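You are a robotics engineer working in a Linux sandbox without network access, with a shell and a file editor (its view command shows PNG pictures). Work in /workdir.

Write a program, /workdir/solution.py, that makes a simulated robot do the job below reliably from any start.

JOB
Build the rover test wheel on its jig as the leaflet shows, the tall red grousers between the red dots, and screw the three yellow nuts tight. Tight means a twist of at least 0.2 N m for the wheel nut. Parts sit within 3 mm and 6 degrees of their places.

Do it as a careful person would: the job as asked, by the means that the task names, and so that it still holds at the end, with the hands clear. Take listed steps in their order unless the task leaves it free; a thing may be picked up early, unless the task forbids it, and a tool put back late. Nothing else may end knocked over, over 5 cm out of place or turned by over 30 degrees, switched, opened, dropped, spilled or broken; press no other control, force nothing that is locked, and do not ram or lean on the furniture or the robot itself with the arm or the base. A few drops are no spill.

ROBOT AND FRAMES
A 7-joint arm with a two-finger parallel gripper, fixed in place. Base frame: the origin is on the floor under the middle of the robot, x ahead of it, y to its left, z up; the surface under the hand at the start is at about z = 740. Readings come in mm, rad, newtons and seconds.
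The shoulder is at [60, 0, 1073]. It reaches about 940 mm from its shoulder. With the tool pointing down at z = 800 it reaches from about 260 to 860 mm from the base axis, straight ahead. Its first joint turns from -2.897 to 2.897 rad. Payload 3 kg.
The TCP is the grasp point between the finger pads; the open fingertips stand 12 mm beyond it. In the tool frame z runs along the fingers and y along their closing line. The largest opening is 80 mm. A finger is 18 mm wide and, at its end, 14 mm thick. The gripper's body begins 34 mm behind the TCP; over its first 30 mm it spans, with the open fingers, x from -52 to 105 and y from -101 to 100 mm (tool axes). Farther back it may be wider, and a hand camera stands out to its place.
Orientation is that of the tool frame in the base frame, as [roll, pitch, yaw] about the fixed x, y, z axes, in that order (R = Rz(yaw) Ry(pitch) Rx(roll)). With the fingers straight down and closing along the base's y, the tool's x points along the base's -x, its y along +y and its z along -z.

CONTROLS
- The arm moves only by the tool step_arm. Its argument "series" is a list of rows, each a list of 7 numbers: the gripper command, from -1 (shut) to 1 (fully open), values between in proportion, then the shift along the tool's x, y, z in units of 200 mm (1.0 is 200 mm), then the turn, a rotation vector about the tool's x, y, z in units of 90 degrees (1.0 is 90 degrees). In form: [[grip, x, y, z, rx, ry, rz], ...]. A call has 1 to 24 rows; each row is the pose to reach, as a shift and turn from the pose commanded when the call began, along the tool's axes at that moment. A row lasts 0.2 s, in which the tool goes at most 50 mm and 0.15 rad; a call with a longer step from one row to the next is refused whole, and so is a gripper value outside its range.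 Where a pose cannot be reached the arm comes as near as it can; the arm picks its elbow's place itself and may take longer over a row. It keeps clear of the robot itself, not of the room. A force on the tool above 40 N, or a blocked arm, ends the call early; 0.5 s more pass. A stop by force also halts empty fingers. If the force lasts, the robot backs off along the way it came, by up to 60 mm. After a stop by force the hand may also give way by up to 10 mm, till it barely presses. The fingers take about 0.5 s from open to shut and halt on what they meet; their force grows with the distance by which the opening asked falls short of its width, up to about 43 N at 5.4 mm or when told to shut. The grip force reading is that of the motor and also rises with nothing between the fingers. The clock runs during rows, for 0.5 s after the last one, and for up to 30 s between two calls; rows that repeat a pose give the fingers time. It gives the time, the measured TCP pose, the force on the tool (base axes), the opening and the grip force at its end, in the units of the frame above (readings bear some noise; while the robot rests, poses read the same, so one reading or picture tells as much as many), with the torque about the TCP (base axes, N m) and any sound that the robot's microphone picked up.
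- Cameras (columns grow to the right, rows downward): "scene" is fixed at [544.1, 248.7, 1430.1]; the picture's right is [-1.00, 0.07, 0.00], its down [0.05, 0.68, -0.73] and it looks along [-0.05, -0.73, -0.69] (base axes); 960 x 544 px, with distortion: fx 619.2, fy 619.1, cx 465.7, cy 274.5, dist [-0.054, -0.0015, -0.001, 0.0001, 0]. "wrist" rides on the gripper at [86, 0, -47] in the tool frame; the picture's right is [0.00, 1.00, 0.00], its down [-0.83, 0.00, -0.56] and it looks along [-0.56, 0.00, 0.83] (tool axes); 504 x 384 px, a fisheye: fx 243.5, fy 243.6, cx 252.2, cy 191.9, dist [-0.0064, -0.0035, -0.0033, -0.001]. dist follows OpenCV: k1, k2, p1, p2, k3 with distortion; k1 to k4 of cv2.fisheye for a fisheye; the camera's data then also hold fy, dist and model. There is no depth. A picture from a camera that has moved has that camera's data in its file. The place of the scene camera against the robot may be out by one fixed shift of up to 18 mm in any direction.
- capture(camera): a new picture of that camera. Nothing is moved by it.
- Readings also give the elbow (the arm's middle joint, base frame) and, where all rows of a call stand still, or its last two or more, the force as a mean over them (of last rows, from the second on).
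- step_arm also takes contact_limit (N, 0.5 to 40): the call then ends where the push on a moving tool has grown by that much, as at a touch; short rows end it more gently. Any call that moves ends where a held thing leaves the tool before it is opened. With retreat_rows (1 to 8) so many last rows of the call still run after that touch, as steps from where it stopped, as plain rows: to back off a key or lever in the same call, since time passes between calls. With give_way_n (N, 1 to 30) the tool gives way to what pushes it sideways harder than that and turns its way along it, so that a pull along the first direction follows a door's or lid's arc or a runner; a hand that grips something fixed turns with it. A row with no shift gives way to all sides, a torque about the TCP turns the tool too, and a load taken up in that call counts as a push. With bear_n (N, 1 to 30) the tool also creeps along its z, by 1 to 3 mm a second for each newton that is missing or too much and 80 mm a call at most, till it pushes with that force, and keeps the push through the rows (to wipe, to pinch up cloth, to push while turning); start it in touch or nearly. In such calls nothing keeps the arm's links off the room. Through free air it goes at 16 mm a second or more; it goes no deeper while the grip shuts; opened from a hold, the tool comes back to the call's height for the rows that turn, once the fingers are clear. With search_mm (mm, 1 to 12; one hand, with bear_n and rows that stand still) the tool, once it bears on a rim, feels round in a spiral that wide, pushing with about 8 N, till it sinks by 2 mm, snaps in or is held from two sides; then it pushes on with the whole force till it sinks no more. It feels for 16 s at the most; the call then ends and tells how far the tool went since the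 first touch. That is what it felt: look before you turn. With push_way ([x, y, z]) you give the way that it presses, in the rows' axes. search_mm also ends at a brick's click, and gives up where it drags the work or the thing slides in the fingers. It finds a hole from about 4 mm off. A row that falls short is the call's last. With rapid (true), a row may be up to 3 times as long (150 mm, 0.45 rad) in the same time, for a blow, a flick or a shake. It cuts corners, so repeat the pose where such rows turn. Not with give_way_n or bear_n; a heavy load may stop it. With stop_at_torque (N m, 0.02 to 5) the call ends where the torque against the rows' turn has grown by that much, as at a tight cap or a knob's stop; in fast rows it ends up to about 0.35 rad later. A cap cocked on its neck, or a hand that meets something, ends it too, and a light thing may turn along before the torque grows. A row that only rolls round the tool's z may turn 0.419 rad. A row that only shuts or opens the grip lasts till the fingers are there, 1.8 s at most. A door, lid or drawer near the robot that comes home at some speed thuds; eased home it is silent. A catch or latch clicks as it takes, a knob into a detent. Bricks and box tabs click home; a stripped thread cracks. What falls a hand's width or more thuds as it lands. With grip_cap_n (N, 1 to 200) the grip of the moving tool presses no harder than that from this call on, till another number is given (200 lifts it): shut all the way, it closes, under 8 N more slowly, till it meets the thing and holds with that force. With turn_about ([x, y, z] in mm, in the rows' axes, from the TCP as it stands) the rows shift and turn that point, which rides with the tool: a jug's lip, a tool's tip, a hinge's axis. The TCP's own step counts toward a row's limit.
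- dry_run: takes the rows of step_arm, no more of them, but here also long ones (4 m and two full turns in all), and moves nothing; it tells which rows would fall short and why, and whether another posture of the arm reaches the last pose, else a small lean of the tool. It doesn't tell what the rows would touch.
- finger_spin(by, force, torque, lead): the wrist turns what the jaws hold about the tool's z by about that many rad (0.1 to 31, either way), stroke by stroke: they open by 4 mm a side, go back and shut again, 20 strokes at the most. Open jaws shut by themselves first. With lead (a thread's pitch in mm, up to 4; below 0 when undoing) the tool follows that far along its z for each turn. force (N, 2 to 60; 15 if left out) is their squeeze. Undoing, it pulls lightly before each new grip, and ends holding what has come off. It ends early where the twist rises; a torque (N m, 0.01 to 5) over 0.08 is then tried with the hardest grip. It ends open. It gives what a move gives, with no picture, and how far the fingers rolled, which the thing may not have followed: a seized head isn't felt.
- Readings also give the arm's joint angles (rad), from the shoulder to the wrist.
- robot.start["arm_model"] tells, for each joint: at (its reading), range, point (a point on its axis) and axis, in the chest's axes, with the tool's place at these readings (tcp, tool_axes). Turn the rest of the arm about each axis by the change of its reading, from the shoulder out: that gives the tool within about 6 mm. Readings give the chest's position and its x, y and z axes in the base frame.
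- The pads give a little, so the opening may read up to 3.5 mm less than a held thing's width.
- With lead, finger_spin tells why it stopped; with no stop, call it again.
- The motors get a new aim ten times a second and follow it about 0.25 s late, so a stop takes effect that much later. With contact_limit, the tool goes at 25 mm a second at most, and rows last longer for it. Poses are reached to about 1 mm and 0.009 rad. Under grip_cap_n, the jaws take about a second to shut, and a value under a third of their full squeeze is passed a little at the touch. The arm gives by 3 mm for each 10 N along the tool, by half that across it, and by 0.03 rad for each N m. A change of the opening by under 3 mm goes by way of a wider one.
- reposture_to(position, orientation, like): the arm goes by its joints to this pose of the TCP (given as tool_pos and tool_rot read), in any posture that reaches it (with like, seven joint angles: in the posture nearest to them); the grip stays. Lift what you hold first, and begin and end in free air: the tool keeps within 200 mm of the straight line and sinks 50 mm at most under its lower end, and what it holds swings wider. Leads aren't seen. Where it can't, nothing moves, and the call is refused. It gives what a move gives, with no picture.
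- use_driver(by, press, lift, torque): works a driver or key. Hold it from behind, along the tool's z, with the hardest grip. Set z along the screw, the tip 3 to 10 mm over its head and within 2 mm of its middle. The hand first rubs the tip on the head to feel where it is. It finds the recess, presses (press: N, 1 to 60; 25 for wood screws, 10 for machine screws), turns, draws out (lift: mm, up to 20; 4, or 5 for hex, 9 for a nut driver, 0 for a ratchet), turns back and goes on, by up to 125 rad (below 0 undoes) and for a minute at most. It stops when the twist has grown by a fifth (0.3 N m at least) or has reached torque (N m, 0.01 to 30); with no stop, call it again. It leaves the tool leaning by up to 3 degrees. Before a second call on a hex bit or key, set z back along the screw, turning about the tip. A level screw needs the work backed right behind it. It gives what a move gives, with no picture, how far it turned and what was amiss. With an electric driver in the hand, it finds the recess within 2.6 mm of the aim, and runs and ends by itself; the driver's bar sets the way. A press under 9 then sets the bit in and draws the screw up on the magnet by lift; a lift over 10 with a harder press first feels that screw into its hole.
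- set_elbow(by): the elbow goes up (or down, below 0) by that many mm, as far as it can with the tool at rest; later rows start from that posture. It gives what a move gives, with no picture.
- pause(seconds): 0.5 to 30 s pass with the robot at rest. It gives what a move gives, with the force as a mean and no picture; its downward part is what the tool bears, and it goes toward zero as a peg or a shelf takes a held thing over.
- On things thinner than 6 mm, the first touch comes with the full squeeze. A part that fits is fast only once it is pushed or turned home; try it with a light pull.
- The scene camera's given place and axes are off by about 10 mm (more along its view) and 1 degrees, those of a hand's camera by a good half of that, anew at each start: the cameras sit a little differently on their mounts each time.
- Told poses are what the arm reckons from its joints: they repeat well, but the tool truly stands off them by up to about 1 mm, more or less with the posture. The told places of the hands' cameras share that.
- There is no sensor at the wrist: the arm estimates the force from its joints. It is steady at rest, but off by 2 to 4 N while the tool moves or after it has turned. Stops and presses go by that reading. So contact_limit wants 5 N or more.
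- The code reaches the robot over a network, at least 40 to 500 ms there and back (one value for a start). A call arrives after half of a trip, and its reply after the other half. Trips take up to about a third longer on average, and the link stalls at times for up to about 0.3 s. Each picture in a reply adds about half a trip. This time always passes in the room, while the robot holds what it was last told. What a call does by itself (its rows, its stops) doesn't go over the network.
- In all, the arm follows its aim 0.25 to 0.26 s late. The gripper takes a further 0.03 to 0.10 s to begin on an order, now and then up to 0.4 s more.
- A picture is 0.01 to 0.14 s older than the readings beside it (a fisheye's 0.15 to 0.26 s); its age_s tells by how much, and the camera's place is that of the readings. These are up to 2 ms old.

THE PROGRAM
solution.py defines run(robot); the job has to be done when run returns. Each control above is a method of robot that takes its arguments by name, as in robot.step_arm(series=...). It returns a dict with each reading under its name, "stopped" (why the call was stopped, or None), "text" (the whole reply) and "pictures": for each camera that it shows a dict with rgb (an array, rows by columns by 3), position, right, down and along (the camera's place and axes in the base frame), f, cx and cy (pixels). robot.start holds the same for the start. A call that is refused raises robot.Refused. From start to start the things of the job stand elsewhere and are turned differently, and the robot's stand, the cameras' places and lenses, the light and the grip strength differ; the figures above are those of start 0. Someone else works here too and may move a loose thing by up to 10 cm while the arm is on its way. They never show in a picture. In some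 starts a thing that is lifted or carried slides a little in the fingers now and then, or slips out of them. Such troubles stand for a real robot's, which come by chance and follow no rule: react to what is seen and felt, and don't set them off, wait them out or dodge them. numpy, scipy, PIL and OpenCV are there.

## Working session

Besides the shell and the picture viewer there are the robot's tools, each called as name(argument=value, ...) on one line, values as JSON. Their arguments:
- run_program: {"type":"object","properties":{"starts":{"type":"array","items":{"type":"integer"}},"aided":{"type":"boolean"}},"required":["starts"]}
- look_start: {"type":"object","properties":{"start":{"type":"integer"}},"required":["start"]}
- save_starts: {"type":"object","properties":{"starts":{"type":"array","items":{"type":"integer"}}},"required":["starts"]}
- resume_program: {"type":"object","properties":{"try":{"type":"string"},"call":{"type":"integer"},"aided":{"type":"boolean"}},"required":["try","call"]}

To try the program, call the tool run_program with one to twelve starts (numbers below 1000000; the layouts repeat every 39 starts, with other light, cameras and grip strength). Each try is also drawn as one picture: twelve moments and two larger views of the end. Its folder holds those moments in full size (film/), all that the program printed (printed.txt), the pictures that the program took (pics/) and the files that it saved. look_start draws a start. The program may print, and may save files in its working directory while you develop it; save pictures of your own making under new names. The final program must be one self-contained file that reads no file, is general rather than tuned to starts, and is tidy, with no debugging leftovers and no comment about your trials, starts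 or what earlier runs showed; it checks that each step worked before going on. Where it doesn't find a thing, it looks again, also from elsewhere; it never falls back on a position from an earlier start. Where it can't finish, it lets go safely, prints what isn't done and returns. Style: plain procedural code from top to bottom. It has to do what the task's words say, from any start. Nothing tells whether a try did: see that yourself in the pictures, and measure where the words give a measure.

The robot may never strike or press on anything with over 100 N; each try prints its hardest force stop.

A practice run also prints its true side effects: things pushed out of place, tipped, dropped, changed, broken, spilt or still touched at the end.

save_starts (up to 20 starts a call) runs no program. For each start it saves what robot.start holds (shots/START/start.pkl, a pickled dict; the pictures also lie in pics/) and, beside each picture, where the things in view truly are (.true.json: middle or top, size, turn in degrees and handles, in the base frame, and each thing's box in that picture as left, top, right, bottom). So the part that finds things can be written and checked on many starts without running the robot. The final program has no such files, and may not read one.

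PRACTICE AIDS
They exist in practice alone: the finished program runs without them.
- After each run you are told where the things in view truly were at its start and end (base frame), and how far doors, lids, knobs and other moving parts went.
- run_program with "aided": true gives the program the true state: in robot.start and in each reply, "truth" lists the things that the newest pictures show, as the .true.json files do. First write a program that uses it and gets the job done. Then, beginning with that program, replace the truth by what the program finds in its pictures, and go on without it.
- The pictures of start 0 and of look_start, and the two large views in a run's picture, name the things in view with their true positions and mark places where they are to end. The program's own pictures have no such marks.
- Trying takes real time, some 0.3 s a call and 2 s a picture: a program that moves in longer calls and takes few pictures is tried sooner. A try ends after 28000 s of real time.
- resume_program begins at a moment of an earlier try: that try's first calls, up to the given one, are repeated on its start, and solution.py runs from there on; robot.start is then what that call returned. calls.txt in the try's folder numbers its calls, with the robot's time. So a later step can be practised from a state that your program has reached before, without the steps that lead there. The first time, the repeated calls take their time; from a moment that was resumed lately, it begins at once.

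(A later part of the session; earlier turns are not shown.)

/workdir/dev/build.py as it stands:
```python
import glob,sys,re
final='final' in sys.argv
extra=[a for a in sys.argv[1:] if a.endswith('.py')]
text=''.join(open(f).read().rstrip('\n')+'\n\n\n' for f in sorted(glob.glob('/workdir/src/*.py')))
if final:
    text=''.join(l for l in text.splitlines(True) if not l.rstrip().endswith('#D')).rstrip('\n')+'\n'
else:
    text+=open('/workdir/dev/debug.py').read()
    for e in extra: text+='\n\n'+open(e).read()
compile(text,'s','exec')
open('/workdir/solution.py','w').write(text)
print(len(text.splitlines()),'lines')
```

```bash
cd /workdir && grep -vE "^\[[^]]*\]     \." runs/055_start52011/log.txt | cut -c1-220
```

```text
[0 845.6 396] ['tall [804.73  63.55 807.8 ] yaw -0.4 tilt 0.2 q 0.00', 'tall [537.59 144.35 762.5 ] yaw 30.0 tilt 180.0 q 0.00']
[9 861.6 436] leads ['tall [709.36 -40.49 812.29] yaw 1.1 tilt 3.6 q 0.60', 'tall [709.39 -40.56 812.55] yaw 0.8 tilt 4.1 q 0.56', 'tall [704.78 -41.18 813.18] yaw 2.1 tilt 3.8 q 0.48']
[18 906.0 478] close tall [709.65 -40.33 811.85] yaw -0.1 tilt 4.0 q 0.62 pitch 0
[18 906.0 478] found tall [709.65 -40.33 811.85] yaw -0.1 tilt 4.0 q 0.62
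[18 906.0 478] ===== ['tall [804.73  63.55 807.8 ] yaw -0.4 tilt 0.2 q 0.00']
[28 947.9 500] seated? tall home 0.01 [-0.35 -0.65 -0.02] high 0.01 [ 0.57  0.4  40.94  0.48 -0.79 -3.25] -> -0.0 mm
[28 947.9 500] strict 0.01
[38 964.7 511] seated? tall home 0.01 [-0.19 -0.48 -0.14] high 0.01 [ 0.24  0.14 43.61 -0.29  0.9  -1.22] -> -0.1 mm
[38 964.7 511] strict 0.01
[38 964.7 511] plan tall [804.6   63.94 805.32] yaw -0.4 tilt 0.2 q 0.00 cost 1.0 [  3.  16.   0. -53. 665.]
[41 971.4 515]   TRUE wheel leaflet [1047.0, -4.0, 873.0] yaw -90.0 tilt 0 in tool [-238.7  -66.7   23.2]
[41 971.4 515] confirm tall [804.35  64.11 805.31] yaw -0.0 tilt 0.2 q 0.00 [0. 0. 0.] [-0.26  0.04 -0.    0.4 ] [-4.8  -0.67 -0.    2.24]
[41 971.4 515] LOST tall [804.6   63.94 805.32] yaw -0.4 tilt 0.2 q 0.00
[52 993.1 544] leads ['tall [707.9 -44.3 767.8] yaw -2.6 tilt 0.0 q 0.10', 'tall [704.93   5.2  805.21] yaw -114.5 tilt 0.2 q 0.01', 'tall [704.03 122.32 805.37] yaw 120.7 tilt 0.2 q 0.01']
[62 1025.6 576] leads ['tall [979.79 -34.52 770.34] yaw -44.0 tilt 5.2 q 0.14', 'tall [979.12 -43.66 761.92] yaw -77.4 tilt 82.1 q 0.09', 'tall [978.74  -9.08 765.34] yaw -51.3 tilt 99.7 q 0.05']
[71 1057.2 621] leads ['tall [705.59   5.13 805.12] yaw -113.0 tilt 0.2 q 0.02', 'tall [728.24 119.9  831.22] yaw 96.5 tilt 90.0 q 0.01', 'tall [804.91  64.04 805.47] yaw 0.1 tilt 0.2 q 0.01']
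[80 1102.1 661] leads ['tall [ 709.68 -148.96  768.28] yaw 0.6 tilt 0.1 q 0.58', 'tall [ 709.65 -148.97  768.33] yaw 0.6 tilt 0.2 q 0.57', 'tall [ 709.68 -148.95  768.27] yaw 0.6 tilt 0.0 q 0.56']
[89 1132.5 689] close tall [ 710.18 -149.    768.04] yaw -0.0 tilt 0.1 q 0.55 pitch -0
[89 1132.5 689] found tall [ 710.18 -149.    768.04] yaw -0.0 tilt 0.1 q 0.55
[89 1132.5 689] ===== ['tall [709.65 -40.33 811.85] yaw -0.1 tilt 4.0 q 0.00']
[89 1132.5 694] plan tall [709.65 -40.33 811.85] yaw -0.1 tilt 4.0 q 0.00 cost 0.2 [  3.  16.   0. -46. 568.]
[92 1146.7 698] confirm tall [709.92 -40.42 811.87] yaw 0.3 tilt 4.0 q 0.71 [0.71 0.72 0.7 ] [ 0.28 -0.19  0.01  0.36] [ 0.02 -0.06 -0.01  0.08]
[95 1150.6 701] confirm tall [709.94 -40.47 811.85] yaw 0.5 tilt 4.0 q 0.76 [0.76 0.76 0.78] [ 0.02 -0.09 -0.03  0.18] [-0.01  0.    0.01 -0.13]
[96 1153.5 703] at grip [ 0.24  0.05  0.29  0.15  0.28 -0.03]
[100 1160.5 711]   TRUE tall grouser [702.0, 123.0, 858.0] yaw 120.0 tilt 5 in tool [ 2.5  0.1 25.1]
[100 1160.5 711]   TRUE low grouser [703.0, -44.0, 768.0] yaw 1.0 tilt 0 in tool [148.2  82.7 114.2]
[100 1160.5 712] hold *0.68 [ 0.2  0.1  0.1 -0.2] 0.77 [ 0.3  0.1  5.2 -1.1] 0.80 [ 1.3  0.4  3.6 -0.7] 0.69 [ 2.6  0.1  8.2 -9.7] 0.69 [ 2.6  0.1  8.2 -9.7]
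[100 1160.5 712] rim 0.81 [-0.04 -0.28 -0.04]
[101 1163.1 714] over [-0.4  -0.16 -4.28 -0.13  0.2  -0.34] rise 0.0
[104 1173.7 731] in [0.41 0.61 6.98]
[108 1176.8 734]   TRUE tall grouser [704.0, 123.0, 805.0] yaw 120.0 tilt 1 in tool [-0.3  0.6 74.5]
[108 1176.8 734] seated? tall home 0.63 [ 0.88 -0.43 -0.42] high 0.69 [ 0.09  0.46  0.87  0.75 -0.61 -1.33] -> -0.4 mm
[108 1176.8 734] strict 0.63
[108 1176.8 734] ===== ['tall [ 710.18 -149.    768.04] yaw -0.0 tilt 0.1 q 0.00']
[108 1176.8 734] plan tall [ 710.18 -149.    768.04] yaw -0.0 tilt 0.1 q 0.00 cost 0.0 [  3.  16.   0. -35. 589.]
[111 1182.8 738] confirm tall [ 710.05 -148.87  768.01] yaw 0.1 tilt 0.1 q 0.65 [0.65 0.64 0.65] [-0.13  0.09 -0.04  0.07] [-0.03  0.06  0.02 -0.1 ]
[114 1186.8 741] confirm tall [ 709.85 -148.73  767.88] yaw -0.0 tilt 0.1 q 0.60 [0.6  0.61 0.57] [-0.19  0.14 -0.13 -0.06] [ 0.11 -0.02  0.01  0.44]
[115 1189.7 743] at grip [-0.42 -0.08  0.19 -0.11  0.14 -0.03]
[119 1195.3 750]   TRUE tall grouser [804.0, 65.0, 866.0] yaw 0.0 tilt 0 in tool [ 4.9  0.9 17.6]
[119 1195.3 751] hold *0.71 [-0.2  0.1 -0.7 -0.5] 0.71 [ 0.2  0.1 -1.8  0.3] 0.71 [ 0.3  0.  -1.7 -0.1] 0.71 [ 0.4  0.1 -1.8 -0.3] 0.71 [ 0.4  0.1 -1.8 -0.4]
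[119 1195.3 751] rim 0.82 [ 0.26 -0.16 -0.18]
[120 1198.0 754] over [-0.2   0.5   0.38 -0.25  0.13 -0.1 ] rise 0.0
[122 1201.6 757] in [ 0.2  -0.    0.32]
[126 1204.8 760]   TRUE tall grouser [805.0, 64.0, 805.0] yaw 0.0 tilt 1 in tool [ 4.   0.3 67.4]
[126 1204.8 760] seated? tall home 0.60 [-0.47  0.04 -0.21] high 0.60 [ 0.1   0.14 -0.64  0.25 -0.47  0.17] -> -0.2 mm
[126 1204.8 760] strict 0.60
[126 1204.8 760] ===== ['tall [537.59 144.35 762.5 ] yaw 30.0 tilt 180.0 q 0.00']
[126 1204.8 760] plan tall [537.59 144.35 762.5 ] yaw 30.0 tilt 180.0 q 0.00 cost 2.7 [  3.  16.   0. -35. 424.]
[129 1211.0 764] confirm tall [538.16 143.44 762.45] yaw 29.5 tilt 180.0 q 0.74 [0.74 0.73 0.74] [0.03 0.91 0.06 0.47] [-0.01 -0.04  0.    0.48]
[132 1214.9 766] confirm tall [537.96 143.5  762.24] yaw 29.5 tilt 179.9 q 0.75 [0.75 0.7  0.75] [-0.15 -0.16  0.22 -0.01] [-0.   -0.02 -0.03  0.3 ]
[133 1217.8 767] at grip [-0.56  0.26  0.44 -0.08  0.21  0.06]
[138 1227.0 776]   TRUE tall grouser [704.0, 6.0, 865.0] yaw -120.0 tilt 180 in tool [ 4.4 -0.5 17. ]
[138 1227.0 777] hold *0.76 [-0.1  0.1 -0.4 -0.3] 0.76 [ 0.   0.1 -0.5 -0.4] 0.74 [ 0.7  0.4 -1.7  0. ] 0.77 [ 0.6  0.1 -0.4 -2. ] 0.77 [ 0.7  0.1 -0.3 -2.4]
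[138 1227.0 777] rim 0.81 [ 0.23  0.01 -0.02]
[139 1229.5 778] over [-0.04 -0.17 -0.09 -0.08  0.   -0.27] rise 0.0
[141 1233.1 782] in [0.13 0.24 0.38]
[145 1236.3 784]   TRUE tall grouser [704.0, 6.0, 805.0] yaw -120.0 tilt 179 in tool [ 4.  -0.2 66.5]
[145 1236.3 784] seated? tall home 0.48 [-0.16  0.37 -0.16] high 0.57 [-0.25  0.39  0.13 -0.05  0.37 -0.21] -> -0.0 mm
[145 1236.3 784] strict 0.57
[145 1236.3 784] ===== []
[145 1236.3 784] DONE 3
```

```bash
cd /workdir && python3 dev/build.py final && cp solution.py dev/solution_056.py && cp -r src src_056 && awk 'length>120' solution.py | wc -l; grep -nE "note\(|desc\(|deg\(|open\(|truth|pickle|#D" solution.py; python3 -m pyflakes solution.py 2>&1 | head
```

```text
1682 lines
0
python3.13: No module named pyflakes
```

run_program(starts=[52013,52014,52015,52016,52017,52018,52019,52020,52021,52022,52023,52024])

```text
start 52013: the program ran to its end; ended at 1165 s after 531 calls; force stops 1, the hardest at 40 N; side effects: none; picture: runs/056_start52013/film.png
truly, at the start (base frame, mm): hub flange middle [7.0, 761.0, 752.0], turned 67.0 degrees; slotted rim middle [-63.0, 433.0, 765.0], turned -116.0 degrees; tall grouser middle [248.0, 604.0, 768.0], turned 104.0 degrees; low grouser middle [199.0, 586.0, 768.0], turned 104.0 degrees; low grouser middle [300.0, 611.0, 768.0], turned 104.0 degrees; tall grouser middle [282.0, 681.0, 768.0], turned 104.0 degrees; low grouser middle [183.0, 651.0, 768.0], turned 104.0 degrees; low grouser middle [233.0, 663.0, 768.0], turned 104.0 degrees; tall grouser middle [165.0, 721.0, 768.0], turned 104.0 degrees; low grouser middle [217.0, 728.0, 768.0], turned 104.0 degrees; low grouser middle [267.0, 741.0, 768.0], turned 104.0 degrees; keeper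 disc middle [-195.0, 677.0, 748.0], turned -120.0 degrees; wheel nut middle [228.0, 518.0, 759.0], turned -170.0 degrees; wheel nut middle [267.0, 530.0, 759.0], turned -166.0 degrees; wheel nut middle [320.0, 543.0, 759.0], turned -166.0 degrees; sample tin middle [405.0, 552.0, 757.0], turned 7.0 degrees
truly, at the end (base frame, mm): slotted rim middle [35.0, 637.0, 803.0], turned -119.0 degrees; tall grouser middle [34.0, 704.0, 805.0], turned 91.0 degrees; low grouser middle [-26.0, 647.0, 805.0], turned 171.0 degrees; low grouser middle [74.0, 685.0, 805.0], turned 51.0 degrees; tall grouser middle [-23.0, 603.0, 805.0], turned -149.0 degrees; low grouser middle [57.0, 579.0, 805.0], turned -69.0 degrees; low grouser middle [96.0, 649.0, 805.0], turned 11.0 degrees; tall grouser middle [94.0, 605.0, 805.0], turned -29.0 degrees; low grouser middle [15.0, 579.0, 805.0], turned -109.0 degrees; keeper disc middle [35.0, 637.0, 836.0], turned 120.0 degrees; wheel nut middle [35.0, 669.0, 845.0], turned 0.0 degrees; wheel nut middle [8.0, 621.0, 845.0], turned 21.0 degrees; wheel nut middle [63.0, 621.0, 845.0], turned 49.0 degrees; wheel leaflet middle [23.0, 933.0, 873.0], turned -1.0 degrees; parts board middle [241.0, 632.0, 748.0], turned 14.0 degrees
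A hub flange is no longer where it was seen.
The wheel is built and its three nuts are tight.

start 52014: the program ran to its end; ended at 867 s after 488 calls; force stops 0; side effects: none; picture: runs/056_start52014/film.png
truly, at the start (base frame, mm): hub flange middle [355.0, 417.0, 752.0], turned -45.0 degrees; slotted rim middle [137.0, 548.0, 765.0], turned -138.0 degrees; tall grouser middle [563.0, 374.0, 768.0], turned 44.0 degrees; low grouser middle [523.0, 408.0, 768.0], turned 44.0 degrees; low grouser middle [595.0, 333.0, 768.0], turned 44.0 degrees; tall grouser middle [647.0, 383.0, 768.0], turned 44.0 degrees; low grouser middle [571.0, 454.0, 768.0], turned 44.0 degrees; low grouser middle [607.0, 417.0, 768.0], turned 44.0 degrees; tall grouser middle [624.0, 505.0, 768.0], turned 44.0 degrees; low grouser middle [656.0, 463.0, 768.0], turned 44.0 degrees; low grouser middle [692.0, 426.0, 768.0], turned 44.0 degrees; keeper disc middle [381.0, 709.0, 748.0], turned 132.0 degrees; wheel nut middle [470.0, 361.0, 759.0], turned 134.0 degrees; wheel nut middle [502.0, 310.0, 759.0], turned 79.0 degrees; wheel nut middle [546.0, 282.0, 759.0], turned 134.0 degrees; parts board middle [583.0, 394.0, 748.0], turned -46.0 degrees
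truly, at the end (base frame, mm): slotted rim middle [440.0, 532.0, 803.0], turned -45.0 degrees; tall grouser middle [375.0, 550.0, 805.0], turned 165.0 degrees; low grouser middle [491.0, 497.0, 805.0], turned -35.0 degrees; low grouser middle [405.0, 583.0, 805.0], turned 126.0 degrees; tall grouser middle [458.0, 467.0, 805.0], turned -75.0 degrees; low grouser middle [414.0, 476.0, 805.0], turned -114.0 degrees; low grouser middle [385.0, 506.0, 805.0], turned -154.0 degrees; tall grouser middle [487.0, 580.0, 805.0], turned 45.0 degrees; low grouser middle [501.0, 538.0, 805.0], turned 6.0 degrees; low grouser middle [445.0, 594.0, 805.0], turned 86.0 degrees; keeper disc middle [440.0, 532.0, 836.0], turned -165.0 degrees; wheel nut middle [462.0, 554.0, 845.0], turned 127.0 degrees; wheel nut middle [409.0, 540.0, 845.0], turned -10.0 degrees; wheel nut middle [448.0, 501.0, 845.0], turned -33.0 degrees; wheel leaflet middle [610.0, 796.0, 873.0], turned -44.0 degrees; parts board middle [583.0, 394.0, 748.0], turned -46.0 degrees
The wheel is built and its three nuts are tight.

start 52015: the program ran to its end; ended at 1027 s after 473 calls; force stops 0; side effects: none; picture: runs/056_start52015/film.png
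truly, at the start (base frame, mm): hub flange middle [25.0, 757.0, 752.0], turned 26.0 degrees; slotted rim middle [-28.0, 465.0, 765.0], turned -15.0 degrees; tall grouser middle [200.0, 622.0, 768.0], turned 89.0 degrees; low grouser middle [148.0, 617.0, 768.0], turned 89.0 degrees; low grouser middle [252.0, 616.0, 768.0], turned 89.0 degrees; tall grouser middle [253.0, 688.0, 768.0], turned 89.0 degrees; low grouser middle [149.0, 684.0, 768.0], turned 89.0 degrees; low grouser middle [201.0, 683.0, 768.0], turned 89.0 degrees; tall grouser middle [150.0, 756.0, 768.0], turned 89.0 degrees; low grouser middle [202.0, 750.0, 768.0], turned 89.0 degrees; low grouser middle [254.0, 750.0, 768.0], turned 89.0 degrees; keeper disc middle [-210.0, 596.0, 748.0], turned -11.0 degrees; wheel nut middle [145.0, 546.0, 759.0], turned 179.0 degrees; wheel nut middle [199.0, 533.0, 759.0], turned 21.0 degrees; wheel nut middle [255.0, 545.0, 759.0], turned 179.0 degrees; sample tin middle [355.0, 552.0, 757.0], turned 7.0 degrees
truly, at the end (base frame, mm): slotted rim middle [-15.0, 637.0, 803.0], turned -119.0 degrees; tall grouser middle [-73.0, 603.0, 805.0], turned -149.0 degrees; low grouser middle [-34.0, 579.0, 805.0], turned -107.0 degrees; low grouser middle [46.0, 648.0, 805.0], turned 11.0 degrees; tall grouser middle [44.0, 604.0, 805.0], turned -29.0 degrees; low grouser middle [-55.0, 683.0, 805.0], turned 131.0 degrees; low grouser middle [-76.0, 646.0, 805.0], turned 171.0 degrees; tall grouser middle [-16.0, 704.0, 805.0], turned 91.0 degrees; low grouser middle [24.0, 685.0, 805.0], turned 52.0 degrees; low grouser middle [8.0, 579.0, 805.0], turned -69.0 degrees; keeper disc middle [-15.0, 637.0, 836.0], turned -120.0 degrees; wheel nut middle [-15.0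, 669.0, 845.0], turned 2.0 degrees; wheel nut middle [-43.0, 621.0, 845.0], turned -96.0 degrees; wheel nut middle [13.0, 621.0, 845.0], turned 117.0 degrees; wheel leaflet middle [-83.0, 942.0, 873.0], turned 1.0 degrees; parts board middle [201.0, 651.0, 748.0], turned 0.0 degrees
The wheel is built and its three nuts are tight.

start 52016: the program ran to its end; ended at 1045 s after 517 calls; force stops 0; side effects: none; picture: runs/056_start52016/film.png
truly, at the start (base frame, mm): hub flange middle [773.0, -81.0, 752.0], turned -117.0 degrees; slotted rim middle [572.0, 171.0, 765.0], turned -169.0 degrees; tall grouser middle [522.0, -217.0, 768.0], turned -1.0 degrees; low grouser middle [517.0, -165.0, 768.0], turned -1.0 degrees; low grouser middle [515.0, -269.0, 768.0], turned -1.0 degrees; tall grouser middle [587.0, -271.0, 768.0], turned -1.0 degrees; low grouser middle [584.0, -167.0, 768.0], turned -1.0 degrees; low grouser middle [583.0, -219.0, 768.0], turned -1.0 degrees; tall grouser middle [657.0, -169.0, 768.0], turned -1.0 degrees; low grouser middle [650.0, -220.0, 768.0], turned -1.0 degrees; low grouser middle [649.0, -272.0, 768.0], turned -1.0 degrees; keeper disc middle [732.0, 170.0, 748.0], turned 11.0 degrees; wheel nut middle [447.0, -160.0, 759.0], turned 89.0 degrees; wheel nut middle [445.0, -215.0, 759.0], turned 89.0 degrees; wheel nut middle [444.0, -270.0, 759.0], turned 89.0 degrees; sample tin middle [552.0, -405.0, 757.0], turned -83.0 degrees
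truly, at the end (base frame, mm): slotted rim middle [636.0, -35.0, 803.0], turned 30.0 degrees; tall grouser middle [704.0, -34.0, 805.0], turned 0.0 degrees; low grouser middle [578.0, -13.0, 805.0], turned 160.0 degrees; low grouser middle [579.0, -56.0, 805.0], turned -160.0 degrees; tall grouser middle [602.0, 23.0, 805.0], turned 120.0 degrees; low grouser middle [683.0, -74.0, 805.0], turned -40.0 degrees; low grouser middle [646.0, 26.0, 805.0], turned 80.0 degrees; tall grouser middle [603.0, -93.0, 805.0], turned -120.0 degrees; low grouser middle [647.0, -95.0, 805.0], turned -80.0 degrees; low grouser middle [683.0, 6.0, 805.0], turned 40.0 degrees; keeper disc middle [636.0, -35.0, 836.0], turned -90.0 degrees; wheel nut middle [669.0, -35.0, 845.0], turned 79.0 degrees; wheel nut middle [621.0, -62.0, 845.0], turned -118.0 degrees; wheel nut middle [621.0, -7.0, 845.0], turned -71.0 degrees; wheel leaflet middle [939.0, -35.0, 873.0], turned -90.0 degrees; parts board middle [550.0, -218.0, 748.0], turned -91.0 degrees
A slotted rim has slipped out of the fingers.
The wheel is built and its three nuts are tight.

start 52017: the program ran to its end; ended at 896 s after 472 calls; force stops 0; side effects: none; picture: runs/056_start52017/film.png
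truly, at the start (base frame, mm): hub flange middle [745.0, 9.0, 752.0], turned -1.0 degrees; slotted rim middle [504.0, 265.0, 765.0], turned 16.0 degrees; tall grouser middle [549.0, -160.0, 768.0], turned 11.0 degrees; low grouser middle [534.0, -110.0, 768.0], turned 11.0 degrees; low grouser middle [554.0, -212.0, 768.0], turned 11.0 degrees; tall grouser middle [625.0, -198.0, 768.0], turned 11.0 degrees; low grouser middle [600.0, -97.0, 768.0], turned 11.0 degrees; low grouser middle [609.0, -148.0, 768.0], turned 11.0 degrees; tall grouser middle [671.0, -83.0, 768.0], turned 11.0 degrees; low grouser middle [675.0, -135.0, 768.0], turned 11.0 degrees; low grouser middle [685.0, -186.0, 768.0], turned 11.0 degrees; keeper disc middle [689.0, 275.0, 748.0], turned -93.0 degrees; wheel nut middle [464.0, -120.0, 759.0], turned 101.0 degrees; wheel nut middle [474.0, -174.0, 759.0], turned 101.0 degrees; wheel nut middle [485.0, -228.0, 759.0], turned 101.0 degrees; parts board middle [577.0, -154.0, 748.0], turned -79.0 degrees
truly, at the end (base frame, mm): slotted rim middle [638.0, 65.0, 803.0], turned -90.0 degrees; tall grouser middle [604.0, 123.0, 805.0], turned 120.0 degrees; low grouser middle [648.0, 4.0, 805.0], turned -80.0 degrees; low grouser middle [685.0, 104.0, 805.0], turned 40.0 degrees; tall grouser middle [705.0, 64.0, 805.0], turned 0.0 degrees; low grouser middle [579.0, 45.0, 805.0], turned -160.0 degrees; low grouser middle [684.0, 25.0, 805.0], turned -40.0 degrees; tall grouser middle [604.0, 7.0, 805.0], turned -120.0 degrees; low grouser middle [580.0, 86.0, 805.0], turned 160.0 degrees; low grouser middle [649.0, 125.0, 805.0], turned 80.0 degrees; keeper disc middle [637.0, 65.0, 836.0], turned 30.0 degrees; wheel nut middle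 [621.0, 93.0, 845.0], turned -63.0 degrees; wheel nut middle [669.0, 65.0, 845.0], turned -46.0 degrees; wheel nut middle [621.0, 38.0, 845.0], turned 128.0 degrees; wheel leaflet middle [911.0, -6.0, 873.0], turned -94.0 degrees; parts board middle [577.0, -154.0, 748.0], turned -79.0 degrees
The wheel is built and its three nuts are tight.

start 52018: the program ran to its end; ended at 866 s after 476 calls; force stops 1, the hardest at 40 N; side effects: none; picture: runs/056_start52018/film.png
truly, at the start (base frame, mm): hub flange middle [568.0, 607.0, 752.0], turned -56.0 degrees; slotted rim middle [229.0, 357.0, 765.0], turned -36.0 degrees; tall grouser middle [589.0, 248.0, 768.0], turned 49.0 degrees; low grouser middle [546.0, 278.0, 768.0], turned 49.0 degrees; low grouser middle [625.0, 210.0, 768.0], turned 49.0 degrees; tall grouser middle [672.0, 265.0, 768.0], turned 49.0 degrees; low grouser middle [590.0, 329.0, 768.0], turned 49.0 degrees; low grouser middle [629.0, 295.0, 768.0], turned 49.0 degrees; tall grouser middle [637.0, 384.0, 768.0], turned 49.0 degrees; low grouser middle [673.0, 345.0, 768.0], turned 49.0 degrees; low grouser middle [712.0, 311.0, 768.0], turned 49.0 degrees; keeper disc middle [397.0, 638.0, 748.0], turned -29.0 degrees; wheel nut middle [498.0, 227.0, 759.0], turned 139.0 degrees; wheel nut middle [539.0, 191.0, 759.0], turned 139.0 degrees; wheel nut middle [583.0, 130.0, 759.0], turned 94.0 degrees; sample tin middle [712.0, 139.0, 757.0], turned -38.0 degrees
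truly, at the end (base frame, mm): slotted rim middle [510.0, 462.0, 803.0], turned -45.0 degrees; tall grouser middle [445.0, 479.0, 805.0], turned 165.0 degrees; low grouser middle [475.0, 512.0, 805.0], turned 126.0 degrees; low grouser middle [572.0, 468.0, 805.0], turned 6.0 degrees; tall grouser middle [557.0, 510.0, 805.0], turned 45.0 degrees; low grouser middle [485.0, 406.0, 805.0], turned -116.0 degrees; low grouser middle [455.0, 436.0, 805.0], turned -154.0 degrees; tall grouser middle [529.0, 397.0, 805.0], turned -75.0 degrees; low grouser middle [515.0, 523.0, 805.0], turned 86.0 degrees; low grouser middle [561.0, 427.0, 805.0], turned -34.0 degrees; keeper disc middle [511.0, 461.0, 836.0], turned -45.0 degrees; wheel nut middle [533.0, 484.0, 845.0], turned 87.0 degrees; wheel nut middle [480.0, 469.0, 845.0], turned 55.0 degrees; wheel nut middle [519.0, 430.0, 845.0], turned -149.0 degrees; wheel leaflet middle [724.0, 674.0, 873.0], turned -45.0 degrees; parts board middle [608.0, 270.0, 748.0], turned -41.0 degrees
The wheel is built and its three nuts are tight.

start 52019: the program ran to its end; ended at 1237 s after 579 calls; force stops 0; side effects: none; picture: runs/056_start52019/film.png
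truly, at the start (base frame, mm): hub flange middle [55.0, 774.0, 752.0], turned 90.0 degrees; slotted rim middle [-119.0, 455.0, 765.0], turned -13.0 degrees; tall grouser middle [217.0, 574.0, 768.0], turned 87.0 degrees; low grouser middle [165.0, 571.0, 768.0], turned 87.0 degrees; low grouser middle [269.0, 566.0, 768.0], turned 87.0 degrees; tall grouser middle [272.0, 638.0, 768.0], turned 87.0 degrees; low grouser middle [168.0, 637.0, 768.0], turned 87.0 degrees; low grouser middle [220.0, 635.0, 768.0], turned 87.0 degrees; tall grouser middle [171.0, 710.0, 768.0], turned 87.0 degrees; low grouser middle [223.0, 702.0, 768.0], turned 87.0 degrees; low grouser middle [275.0, 700.0, 768.0], turned 87.0 degrees; keeper disc middle [-235.0, 712.0, 748.0], turned 134.0 degrees; wheel nut middle [159.0, 500.0, 759.0], turned 177.0 degrees; wheel nut middle [215.0, 508.0, 759.0], turned 111.0 degrees; wheel nut middle [268.0, 495.0, 759.0], turned 177.0 degrees; parts board middle [218.0, 602.0, 748.0], turned -3.0 degrees
truly, at the end (base frame, mm): slotted rim middle [-15.0, 637.0, 803.0], turned 0.0 degrees; tall grouser middle [-16.0, 705.0, 805.0], turned 90.0 degrees; low grouser middle [24.0, 684.0, 805.0], turned 50.0 degrees; low grouser middle [5.0, 580.0, 805.0], turned -70.0 degrees; tall grouser middle [43.0, 604.0, 805.0], turned -30.0 degrees; low grouser middle [45.0, 649.0, 805.0], turned 10.0 degrees; low grouser middle [-37.0, 580.0, 805.0], turned -110.0 degrees; tall grouser middle [-74.0, 604.0, 805.0], turned -150.0 degrees; low grouser middle [-76.0, 648.0, 805.0], turned 170.0 degrees; keeper disc middle [-15.0, 637.0, 836.0], turned 0.0 degrees; wheel nut middle [-42.0, 621.0, 845.0], turned -160.0 degrees; wheel nut middle [-15.0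, 669.0, 845.0], turned 18.0 degrees; wheel nut middle [13.0, 621.0, 845.0], turned 5.0 degrees; wheel leaflet middle [9.0, 937.0, 873.0], turned 2.0 degrees; parts board middle [218.0, 602.0, 748.0], turned -3.0 degrees
A slotted rim is no longer where it was seen.
A wheel nut has slipped out of the fingers.
The wheel is built and its three nuts are tight.

start 52020: the program ran to its end; ended at 1072 s after 488 calls; force stops 0; side effects: none; picture: runs/056_start52020/film.png
truly, at the start (base frame, mm): hub flange middle [118.0, 776.0, 752.0], turned -105.0 degrees; slotted rim middle [147.0, 465.0, 765.0], turned 69.0 degrees; tall grouser middle [371.0, 537.0, 768.0], turned 85.0 degrees; low grouser middle [319.0, 536.0, 768.0], turned 85.0 degrees; low grouser middle [423.0, 527.0, 768.0], turned 85.0 degrees; tall grouser middle [428.0, 600.0, 768.0], turned 85.0 degrees; low grouser middle [324.0, 602.0, 768.0], turned 85.0 degrees; low grouser middle [376.0, 598.0, 768.0], turned 85.0 degrees; tall grouser middle [330.0, 675.0, 768.0], turned 85.0 degrees; low grouser middle [382.0, 665.0, 768.0], turned 85.0 degrees; low grouser middle [433.0, 661.0, 768.0], turned 85.0 degrees; keeper disc middle [-76.0, 653.0, 748.0], turned -10.0 degrees; wheel nut middle [310.0, 465.0, 759.0], turned 175.0 degrees; wheel nut middle [365.0, 461.0, 759.0], turned 175.0 degrees; wheel nut middle [420.0, 457.0, 759.0], turned 175.0 degrees; parts board middle [373.0, 566.0, 748.0], turned -5.0 degrees
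truly, at the end (base frame, mm): slotted rim middle [185.0, 637.0, 803.0], turned -1.0 degrees; tall grouser middle [127.0, 603.0, 805.0], turned -151.0 degrees; low grouser middle [246.0, 646.0, 805.0], turned 9.0 degrees; low grouser middle [206.0, 579.0, 805.0], turned -70.0 degrees; tall grouser middle [243.0, 602.0, 805.0], turned -31.0 degrees; low grouser middle [226.0, 684.0, 805.0], turned 49.0 degrees; low grouser middle [125.0, 648.0, 805.0], turned 169.0 degrees; tall grouser middle [186.0, 704.0, 805.0], turned 89.0 degrees; low grouser middle [164.0, 579.0, 805.0], turned -111.0 degrees; low grouser middle [146.0, 684.0, 805.0], turned 130.0 degrees; keeper disc middle [185.0, 637.0, 836.0], turned -120.0 degrees; wheel nut middle [158.0, 621.0, 845.0], turned 103.0 degrees; wheel nut middle [185.0, 669.0, 845.0], turned -122.0 degrees; wheel nut middle [213.0, 621.0, 845.0], turned 25.0 degrees; wheel leaflet middle [197.0, 941.0, 873.0], turned 0.0 degrees; parts board middle [373.0, 566.0, 748.0], turned -5.0 degrees
The wheel is built and its three nuts are tight.

start 52021: the program ran to its end; ended at 947 s after 475 calls; force stops 0; side effects: none; picture: runs/056_start52021/film.png
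truly, at the start (base frame, mm): hub flange middle [135.0, 821.0, 752.0], turned -41.0 degrees; slotted rim middle [-55.0, 545.0, 765.0], turned -101.0 degrees; tall grouser middle [311.0, 653.0, 768.0], turned 96.0 degrees; low grouser middle [260.0, 642.0, 768.0], turned 96.0 degrees; low grouser middle [363.0, 653.0, 768.0], turned 96.0 degrees; tall grouser middle [355.0, 725.0, 768.0], turned 96.0 degrees; low grouser middle [253.0, 708.0, 768.0], turned 96.0 degrees; low grouser middle [304.0, 714.0, 768.0], turned 96.0 degrees; tall grouser middle [245.0, 781.0, 768.0], turned 96.0 degrees; low grouser middle [297.0, 780.0, 768.0], turned 96.0 degrees; low grouser middle [349.0, 786.0, 768.0], turned 96.0 degrees; keeper disc middle [-89.0, 711.0, 748.0], turned -51.0 degrees; wheel nut middle [264.0, 571.0, 759.0], turned -174.0 degrees; wheel nut middle [332.0, 582.0, 759.0], turned 100.0 degrees; wheel nut middle [373.0, 583.0, 759.0], turned -174.0 degrees
truly, at the end (base frame, mm): slotted rim middle [85.0, 687.0, 803.0], turned 1.0 degrees; tall grouser middle [84.0, 754.0, 805.0], turned 91.0 degrees; low grouser middle [125.0, 734.0, 805.0], turned 51.0 degrees; low grouser middle [108.0, 630.0, 805.0], turned -69.0 degrees; tall grouser middle [144.0, 654.0, 805.0], turned -29.0 degrees; low grouser middle [45.0, 733.0, 805.0], turned 131.0 degrees; low grouser middle [146.0, 699.0, 805.0], turned 11.0 degrees; tall grouser middle [28.0, 653.0, 805.0], turned -149.0 degrees; low grouser middle [65.0, 629.0, 805.0], turned -109.0 degrees; low grouser middle [24.0, 697.0, 805.0], turned 170.0 degrees; keeper disc middle [85.0, 687.0, 836.0], turned 0.0 degrees; wheel nut middle [85.0, 719.0, 845.0], turned 129.0 degrees; wheel nut middle [57.0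, 671.0, 845.0], turned -106.0 degrees; wheel nut middle [113.0, 671.0, 845.0], turned -37.0 degrees; wheel leaflet middle [85.0, 997.0, 873.0], turned 1.0 degrees; parts board middle [308.0, 681.0, 748.0], turned 6.0 degrees
The wheel is built and its three nuts are tight.

start 52022: the program ran to its end; ended at 874 s after 468 calls; force stops 0; side effects: none; picture: runs/056_start52022/film.png
truly, at the start (base frame, mm): hub flange middle [778.0, 36.0, 752.0], turned -69.0 degrees; slotted rim middle [461.0, 119.0, 765.0], turned -104.0 degrees; tall grouser middle [570.0, -165.0, 768.0], turned 1.0 degrees; low grouser middle [564.0, -113.0, 768.0], turned 1.0 degrees; low grouser middle [565.0, -217.0, 768.0], turned 1.0 degrees; tall grouser middle [638.0, -217.0, 768.0], turned 1.0 degrees; low grouser middle [631.0, -113.0, 768.0], turned 1.0 degrees; low grouser middle [632.0, -165.0, 768.0], turned 1.0 degrees; tall grouser middle [704.0, -112.0, 768.0], turned 1.0 degrees; low grouser middle [699.0, -164.0, 768.0], turned 1.0 degrees; low grouser middle [699.0, -216.0, 768.0], turned 1.0 degrees; keeper disc middle [729.0, 226.0, 748.0], turned -62.0 degrees; wheel nut middle [494.0, -111.0, 759.0], turned 91.0 degrees; wheel nut middle [494.0, -166.0, 759.0], turned 91.0 degrees; wheel nut middle [487.0, -221.0, 759.0], turned 31.0 degrees; parts board middle [599.0, -165.0, 748.0], turned -89.0 degrees
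truly, at the end (base frame, mm): slotted rim middle [636.0, 65.0, 803.0], turned -90.0 degrees; tall grouser middle [704.0, 65.0, 805.0], turned 0.0 degrees; low grouser middle [684.0, 27.0, 805.0], turned -39.0 degrees; low grouser middle [579.0, 44.0, 805.0], turned -159.0 degrees; tall grouser middle [603.0, 7.0, 805.0], turned -120.0 degrees; low grouser middle [578.0, 86.0, 805.0], turned 161.0 degrees; low grouser middle [647.0, 126.0, 805.0], turned 81.0 degrees; tall grouser middle [602.0, 123.0, 805.0], turned 120.0 degrees; low grouser middle [683.0, 105.0, 805.0], turned 41.0 degrees; low grouser middle [647.0, 5.0, 805.0], turned -79.0 degrees; keeper disc middle [637.0, 65.0, 836.0], turned 150.0 degrees; wheel nut middle [669.0, 65.0, 845.0], turned 121.0 degrees; wheel nut middle [621.0, 37.0, 845.0], turned -144.0 degrees; wheel nut middle [621.0, 93.0, 845.0], turned -146.0 degrees; wheel leaflet middle [948.0, 58.0, 873.0], turned -90.0 degrees; parts board middle [599.0, -165.0, 748.0], turned -89.0 degrees
The wheel is built and its three nuts are tight.

start 52023: the program ran to its end; ended at 1029 s after 485 calls; force stops 0; side effects: none; picture: runs/056_start52023/film.png
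truly, at the start (base frame, mm): hub flange middle [560.0, -663.0, 752.0], turned 0.0 degrees; slotted rim middle [367.0, -477.0, 765.0], turned -95.0 degrees; tall grouser middle [209.0, -644.0, 768.0], turned -32.0 degrees; low grouser middle [232.0, -597.0, 768.0], turned -32.0 degrees; low grouser middle [176.0, -685.0, 768.0], turned -32.0 degrees; tall grouser middle [238.0, -723.0, 768.0], turned -32.0 degrees; low grouser middle [289.0, -633.0, 768.0], turned -32.0 degrees; low grouser middle [261.0, -677.0, 768.0], turned -32.0 degrees; tall grouser middle [350.0, -671.0, 768.0], turned -32.0 degrees; low grouser middle [317.0, -712.0, 768.0], turned -32.0 degrees; low grouser middle [290.0, -756.0, 768.0], turned -32.0 degrees; keeper disc middle [641.0, -466.0, 748.0], turned -70.0 degrees; wheel nut middle [174.0, -556.0, 759.0], turned 58.0 degrees; wheel nut middle [144.0, -603.0, 759.0], turned 58.0 degrees; wheel nut middle [128.0, -661.0, 759.0], turned -48.0 degrees
truly, at the end (base frame, mm): slotted rim middle [461.0, -582.0, 803.0], turned -15.0 degrees; tall grouser middle [479.0, -517.0, 805.0], turned 75.0 degrees; low grouser middle [523.0, -588.0, 805.0], turned -5.0 degrees; low grouser middle [405.0, -556.0, 805.0], turned 155.0 degrees; tall grouser middle [509.0, -630.0, 805.0], turned -45.0 degrees; low grouser middle [435.0, -526.0, 805.0], turned 114.0 degrees; low grouser middle [512.0, -547.0, 805.0], turned 35.0 degrees; tall grouser middle [396.0, -600.0, 805.0], turned -165.0 degrees; low grouser middle [426.0, -633.0, 805.0], turned -125.0 degrees; low grouser middle [466.0, -643.0, 805.0], turned -85.0 degrees; keeper disc middle [461.0, -581.0, 836.0], turned -135.0 degrees; wheel nut middle [484.0, -604.0, 845.0], turned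 -85.0 degrees; wheel nut middle [469.0, -550.0, 845.0], turned -89.0 degrees; wheel nut middle [430.0, -590.0, 845.0], turned -107.0 degrees; wheel leaflet middle [674.0, -795.0, 873.0], turned -135.0 degrees; parts board middle [233.0, -659.0, 748.0], turned -122.0 degrees
The wheel is built and its three nuts are tight.

start 52024: the program ran to its end; ended at 1055 s after 481 calls; force stops 0; side effects: none; picture: runs/056_start52024/film.png
truly, at the start (base frame, mm): hub flange middle [116.0, 770.0, 752.0], turned 105.0 degrees; slotted rim middle [114.0, 480.0, 765.0], turned -21.0 degrees; tall grouser middle [423.0, 574.0, 768.0], turned 96.0 degrees; low grouser middle [372.0, 563.0, 768.0], turned 96.0 degrees; low grouser middle [475.0, 574.0, 768.0], turned 96.0 degrees; tall grouser middle [467.0, 646.0, 768.0], turned 96.0 degrees; low grouser middle [365.0, 630.0, 768.0], turned 96.0 degrees; low grouser middle [416.0, 635.0, 768.0], turned 96.0 degrees; tall grouser middle [357.0, 702.0, 768.0], turned 96.0 degrees; low grouser middle [409.0, 702.0, 768.0], turned 96.0 degrees; low grouser middle [461.0, 707.0, 768.0], turned 96.0 degrees; keeper disc middle [-31.0, 769.0, 748.0], turned 50.0 degrees; wheel nut middle [376.0, 492.0, 759.0], turned -174.0 degrees; wheel nut middle [431.0, 498.0, 759.0], turned -174.0 degrees; wheel nut middle [486.0, 504.0, 759.0], turned -174.0 degrees; parts board middle [420.0, 603.0, 748.0], turned 6.0 degrees
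truly, at the end (base frame, mm): slotted rim middle [235.0, 688.0, 803.0], turned -120.0 degrees; tall grouser middle [177.0, 654.0, 805.0], turned -150.0 degrees; low grouser middle [275.0, 735.0, 805.0], turned 50.0 degrees; low grouser middle [175.0, 699.0, 805.0], turned 170.0 degrees; tall grouser middle [236.0, 755.0, 805.0], turned 90.0 degrees; low grouser middle [256.0, 630.0, 805.0], turned -70.0 degrees; low grouser middle [296.0, 698.0, 805.0], turned 10.0 degrees; tall grouser middle [294.0, 654.0, 805.0], turned -30.0 degrees; low grouser middle [214.0, 630.0, 805.0], turned -110.0 degrees; low grouser middle [196.0, 735.0, 805.0], turned 131.0 degrees; keeper disc middle [236.0, 687.0, 836.0], turned 119.0 degrees; wheel nut middle [235.0, 719.0, 845.0], turned 57.0 degrees; wheel nut middle [207.0, 671.0, 845.0], turned -96.0 degrees; wheel nut middle [263.0, 671.0, 845.0], turned 64.0 degrees; wheel leaflet middle [327.0, 967.0, 873.0], turned 8.0 degrees; parts board middle [420.0, 603.0, 748.0], turned 6.0 degrees
The wheel is built and its three nuts are tight.
```

```bash
cd /workdir && cat dev/slotview.py; python3 dev/slotview.py 056 52013,35,637,131 52019,-15,637,130; head -5 runs/056_start52013/calls.txt | cut -c1-300; for s in 52013 52018; do echo == $s; grep -niE "40 ?N|force" runs/056_start$s/calls.txt | grep -v "as much as" | cut -c1-260 | head -20; done
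```

```text
import sys,json,glob,numpy as np,cv2
sys.path.insert(0,'/workdir/dev'); import solution_048 as S
rows=[]
for a in sys.argv[2:]:
    s,x,y,ang=map(int,a.split(','))
    P=np.array([x,y,805.])+65*S.heading(ang)
    fs=sorted(glob.glob(f'/workdir/runs/{sys.argv[1]}_start{s}/pics/*wrist.json'),key=lambda f:int(f.split('/')[-1].split('_')[0]))[-20:]
    C=[]
    for f in fs:
        d=json.load(open(f)); v=dict(camera=S.told_camera(d),dist=d['dist'],fisheye=True,f=np.array([d['f'],d['fy']]),c=np.array([d['cx'],d['cy']]))
        p=S.project(v,P[None])[0]; e=np.array(d['position'])-P
        if 40<p[0]<460 and 20<p[1]<300: C.append((-(S.unit(e)@S.heading(ang)),f,p))
    ims=[]
    for _,f,p in sorted(C,key=lambda c:c[0])[:3]:
        im=cv2.imread(f.replace('.json','.png')); cv2.circle(im,tuple(int(t) for t in p),34,(255,0,255),1)
        im=cv2.resize(cv2.getRectSubPix(im,(200,130),tuple(map(float,p))),None,fx=2,fy=2); cv2.putText(im,f'{s} {f[-14:-11]}',(4,16),0,.6,(0,255,255),2); ims.append(im)
    while len(ims)<3: ims.append(np.zeros((260,400,3),np.uint8))
    rows.append(np.hstack(ims))
cv2.imwrite('/workdir/dev/slotview.png',np.vstack(rows))
1 3.5 s reposture_to
2 4.5 s step_arm
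3 5.2 s step_arm
4 5.3 s capture
5 9.2 s step_arm
== 52013
== 52018
```

View /workdir/dev/slotview.png

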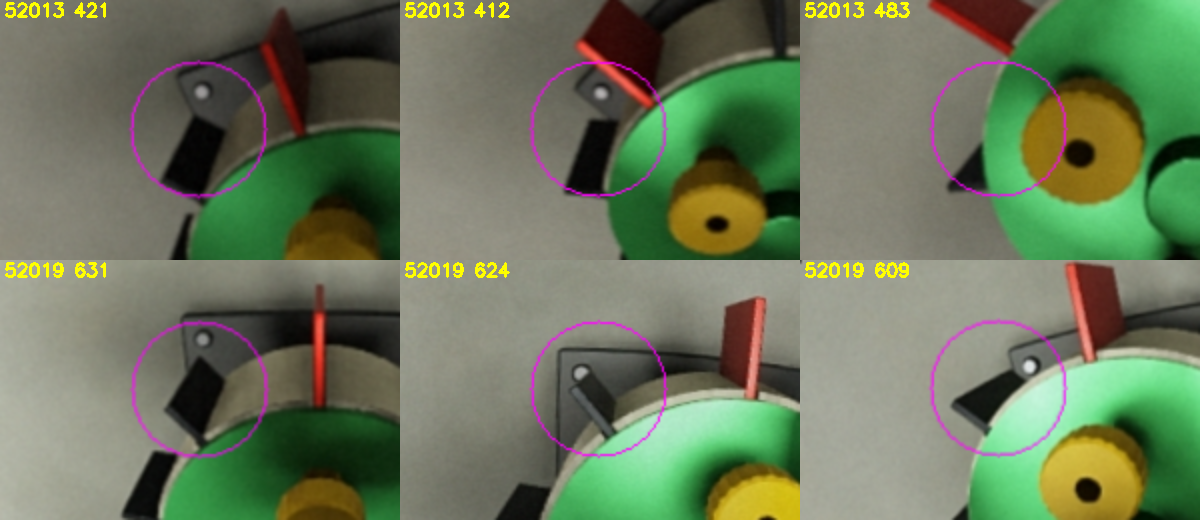

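```bash
cd /workdir && for s in 52013 52018; do echo == $s; ls runs/056_start$s; cut -d' ' -f4- runs/056_start$s/calls.txt | sed -E 's/[0-9.]+/N/g' | sort | uniq -c | sort -rn | cut -c1-200; cat runs/056_start$s/printed.txt; done
```

```text
== 52013
calls.txt
film
film.png
pics
printed.txt
solution.py
    401 step_arm
     82 capture
     31 dry_run
     14 finger_spin
      3 reposture_to
A hub flange is no longer where it was seen.
The wheel is built and its three nuts are tight.
== 52018
calls.txt
film
film.png
pics
printed.txt
solution.py
    362 step_arm
     74 capture
     32 dry_run
      6 finger_spin
      2 reposture_to
The wheel is built and its three nuts are tight.
```

View /workdir/runs/056_start52018/film.png

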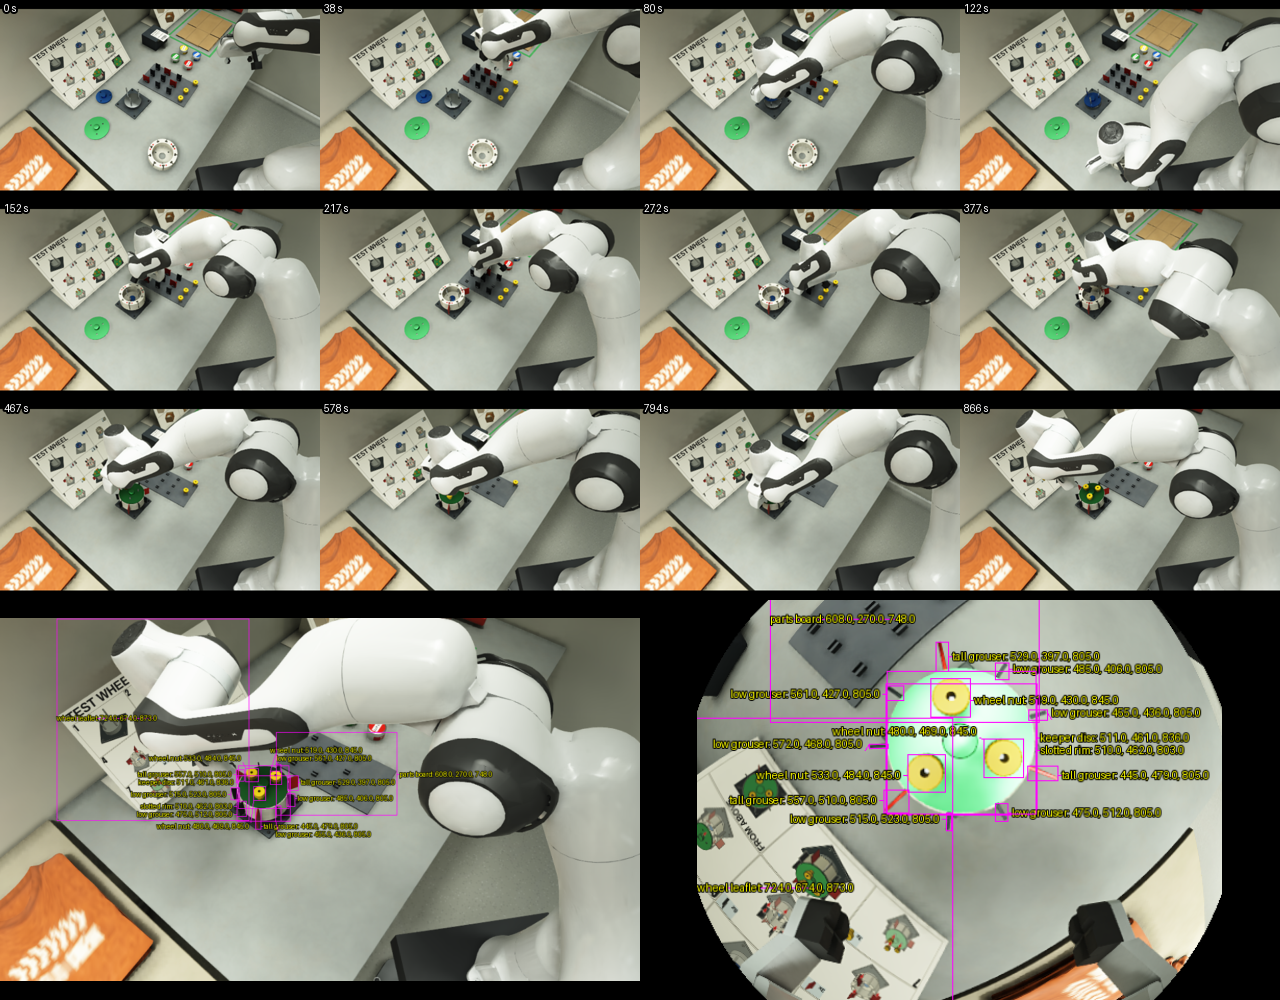

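```bash
cd /workdir && python3 dev/build.py
```

```text
1758 lines
```

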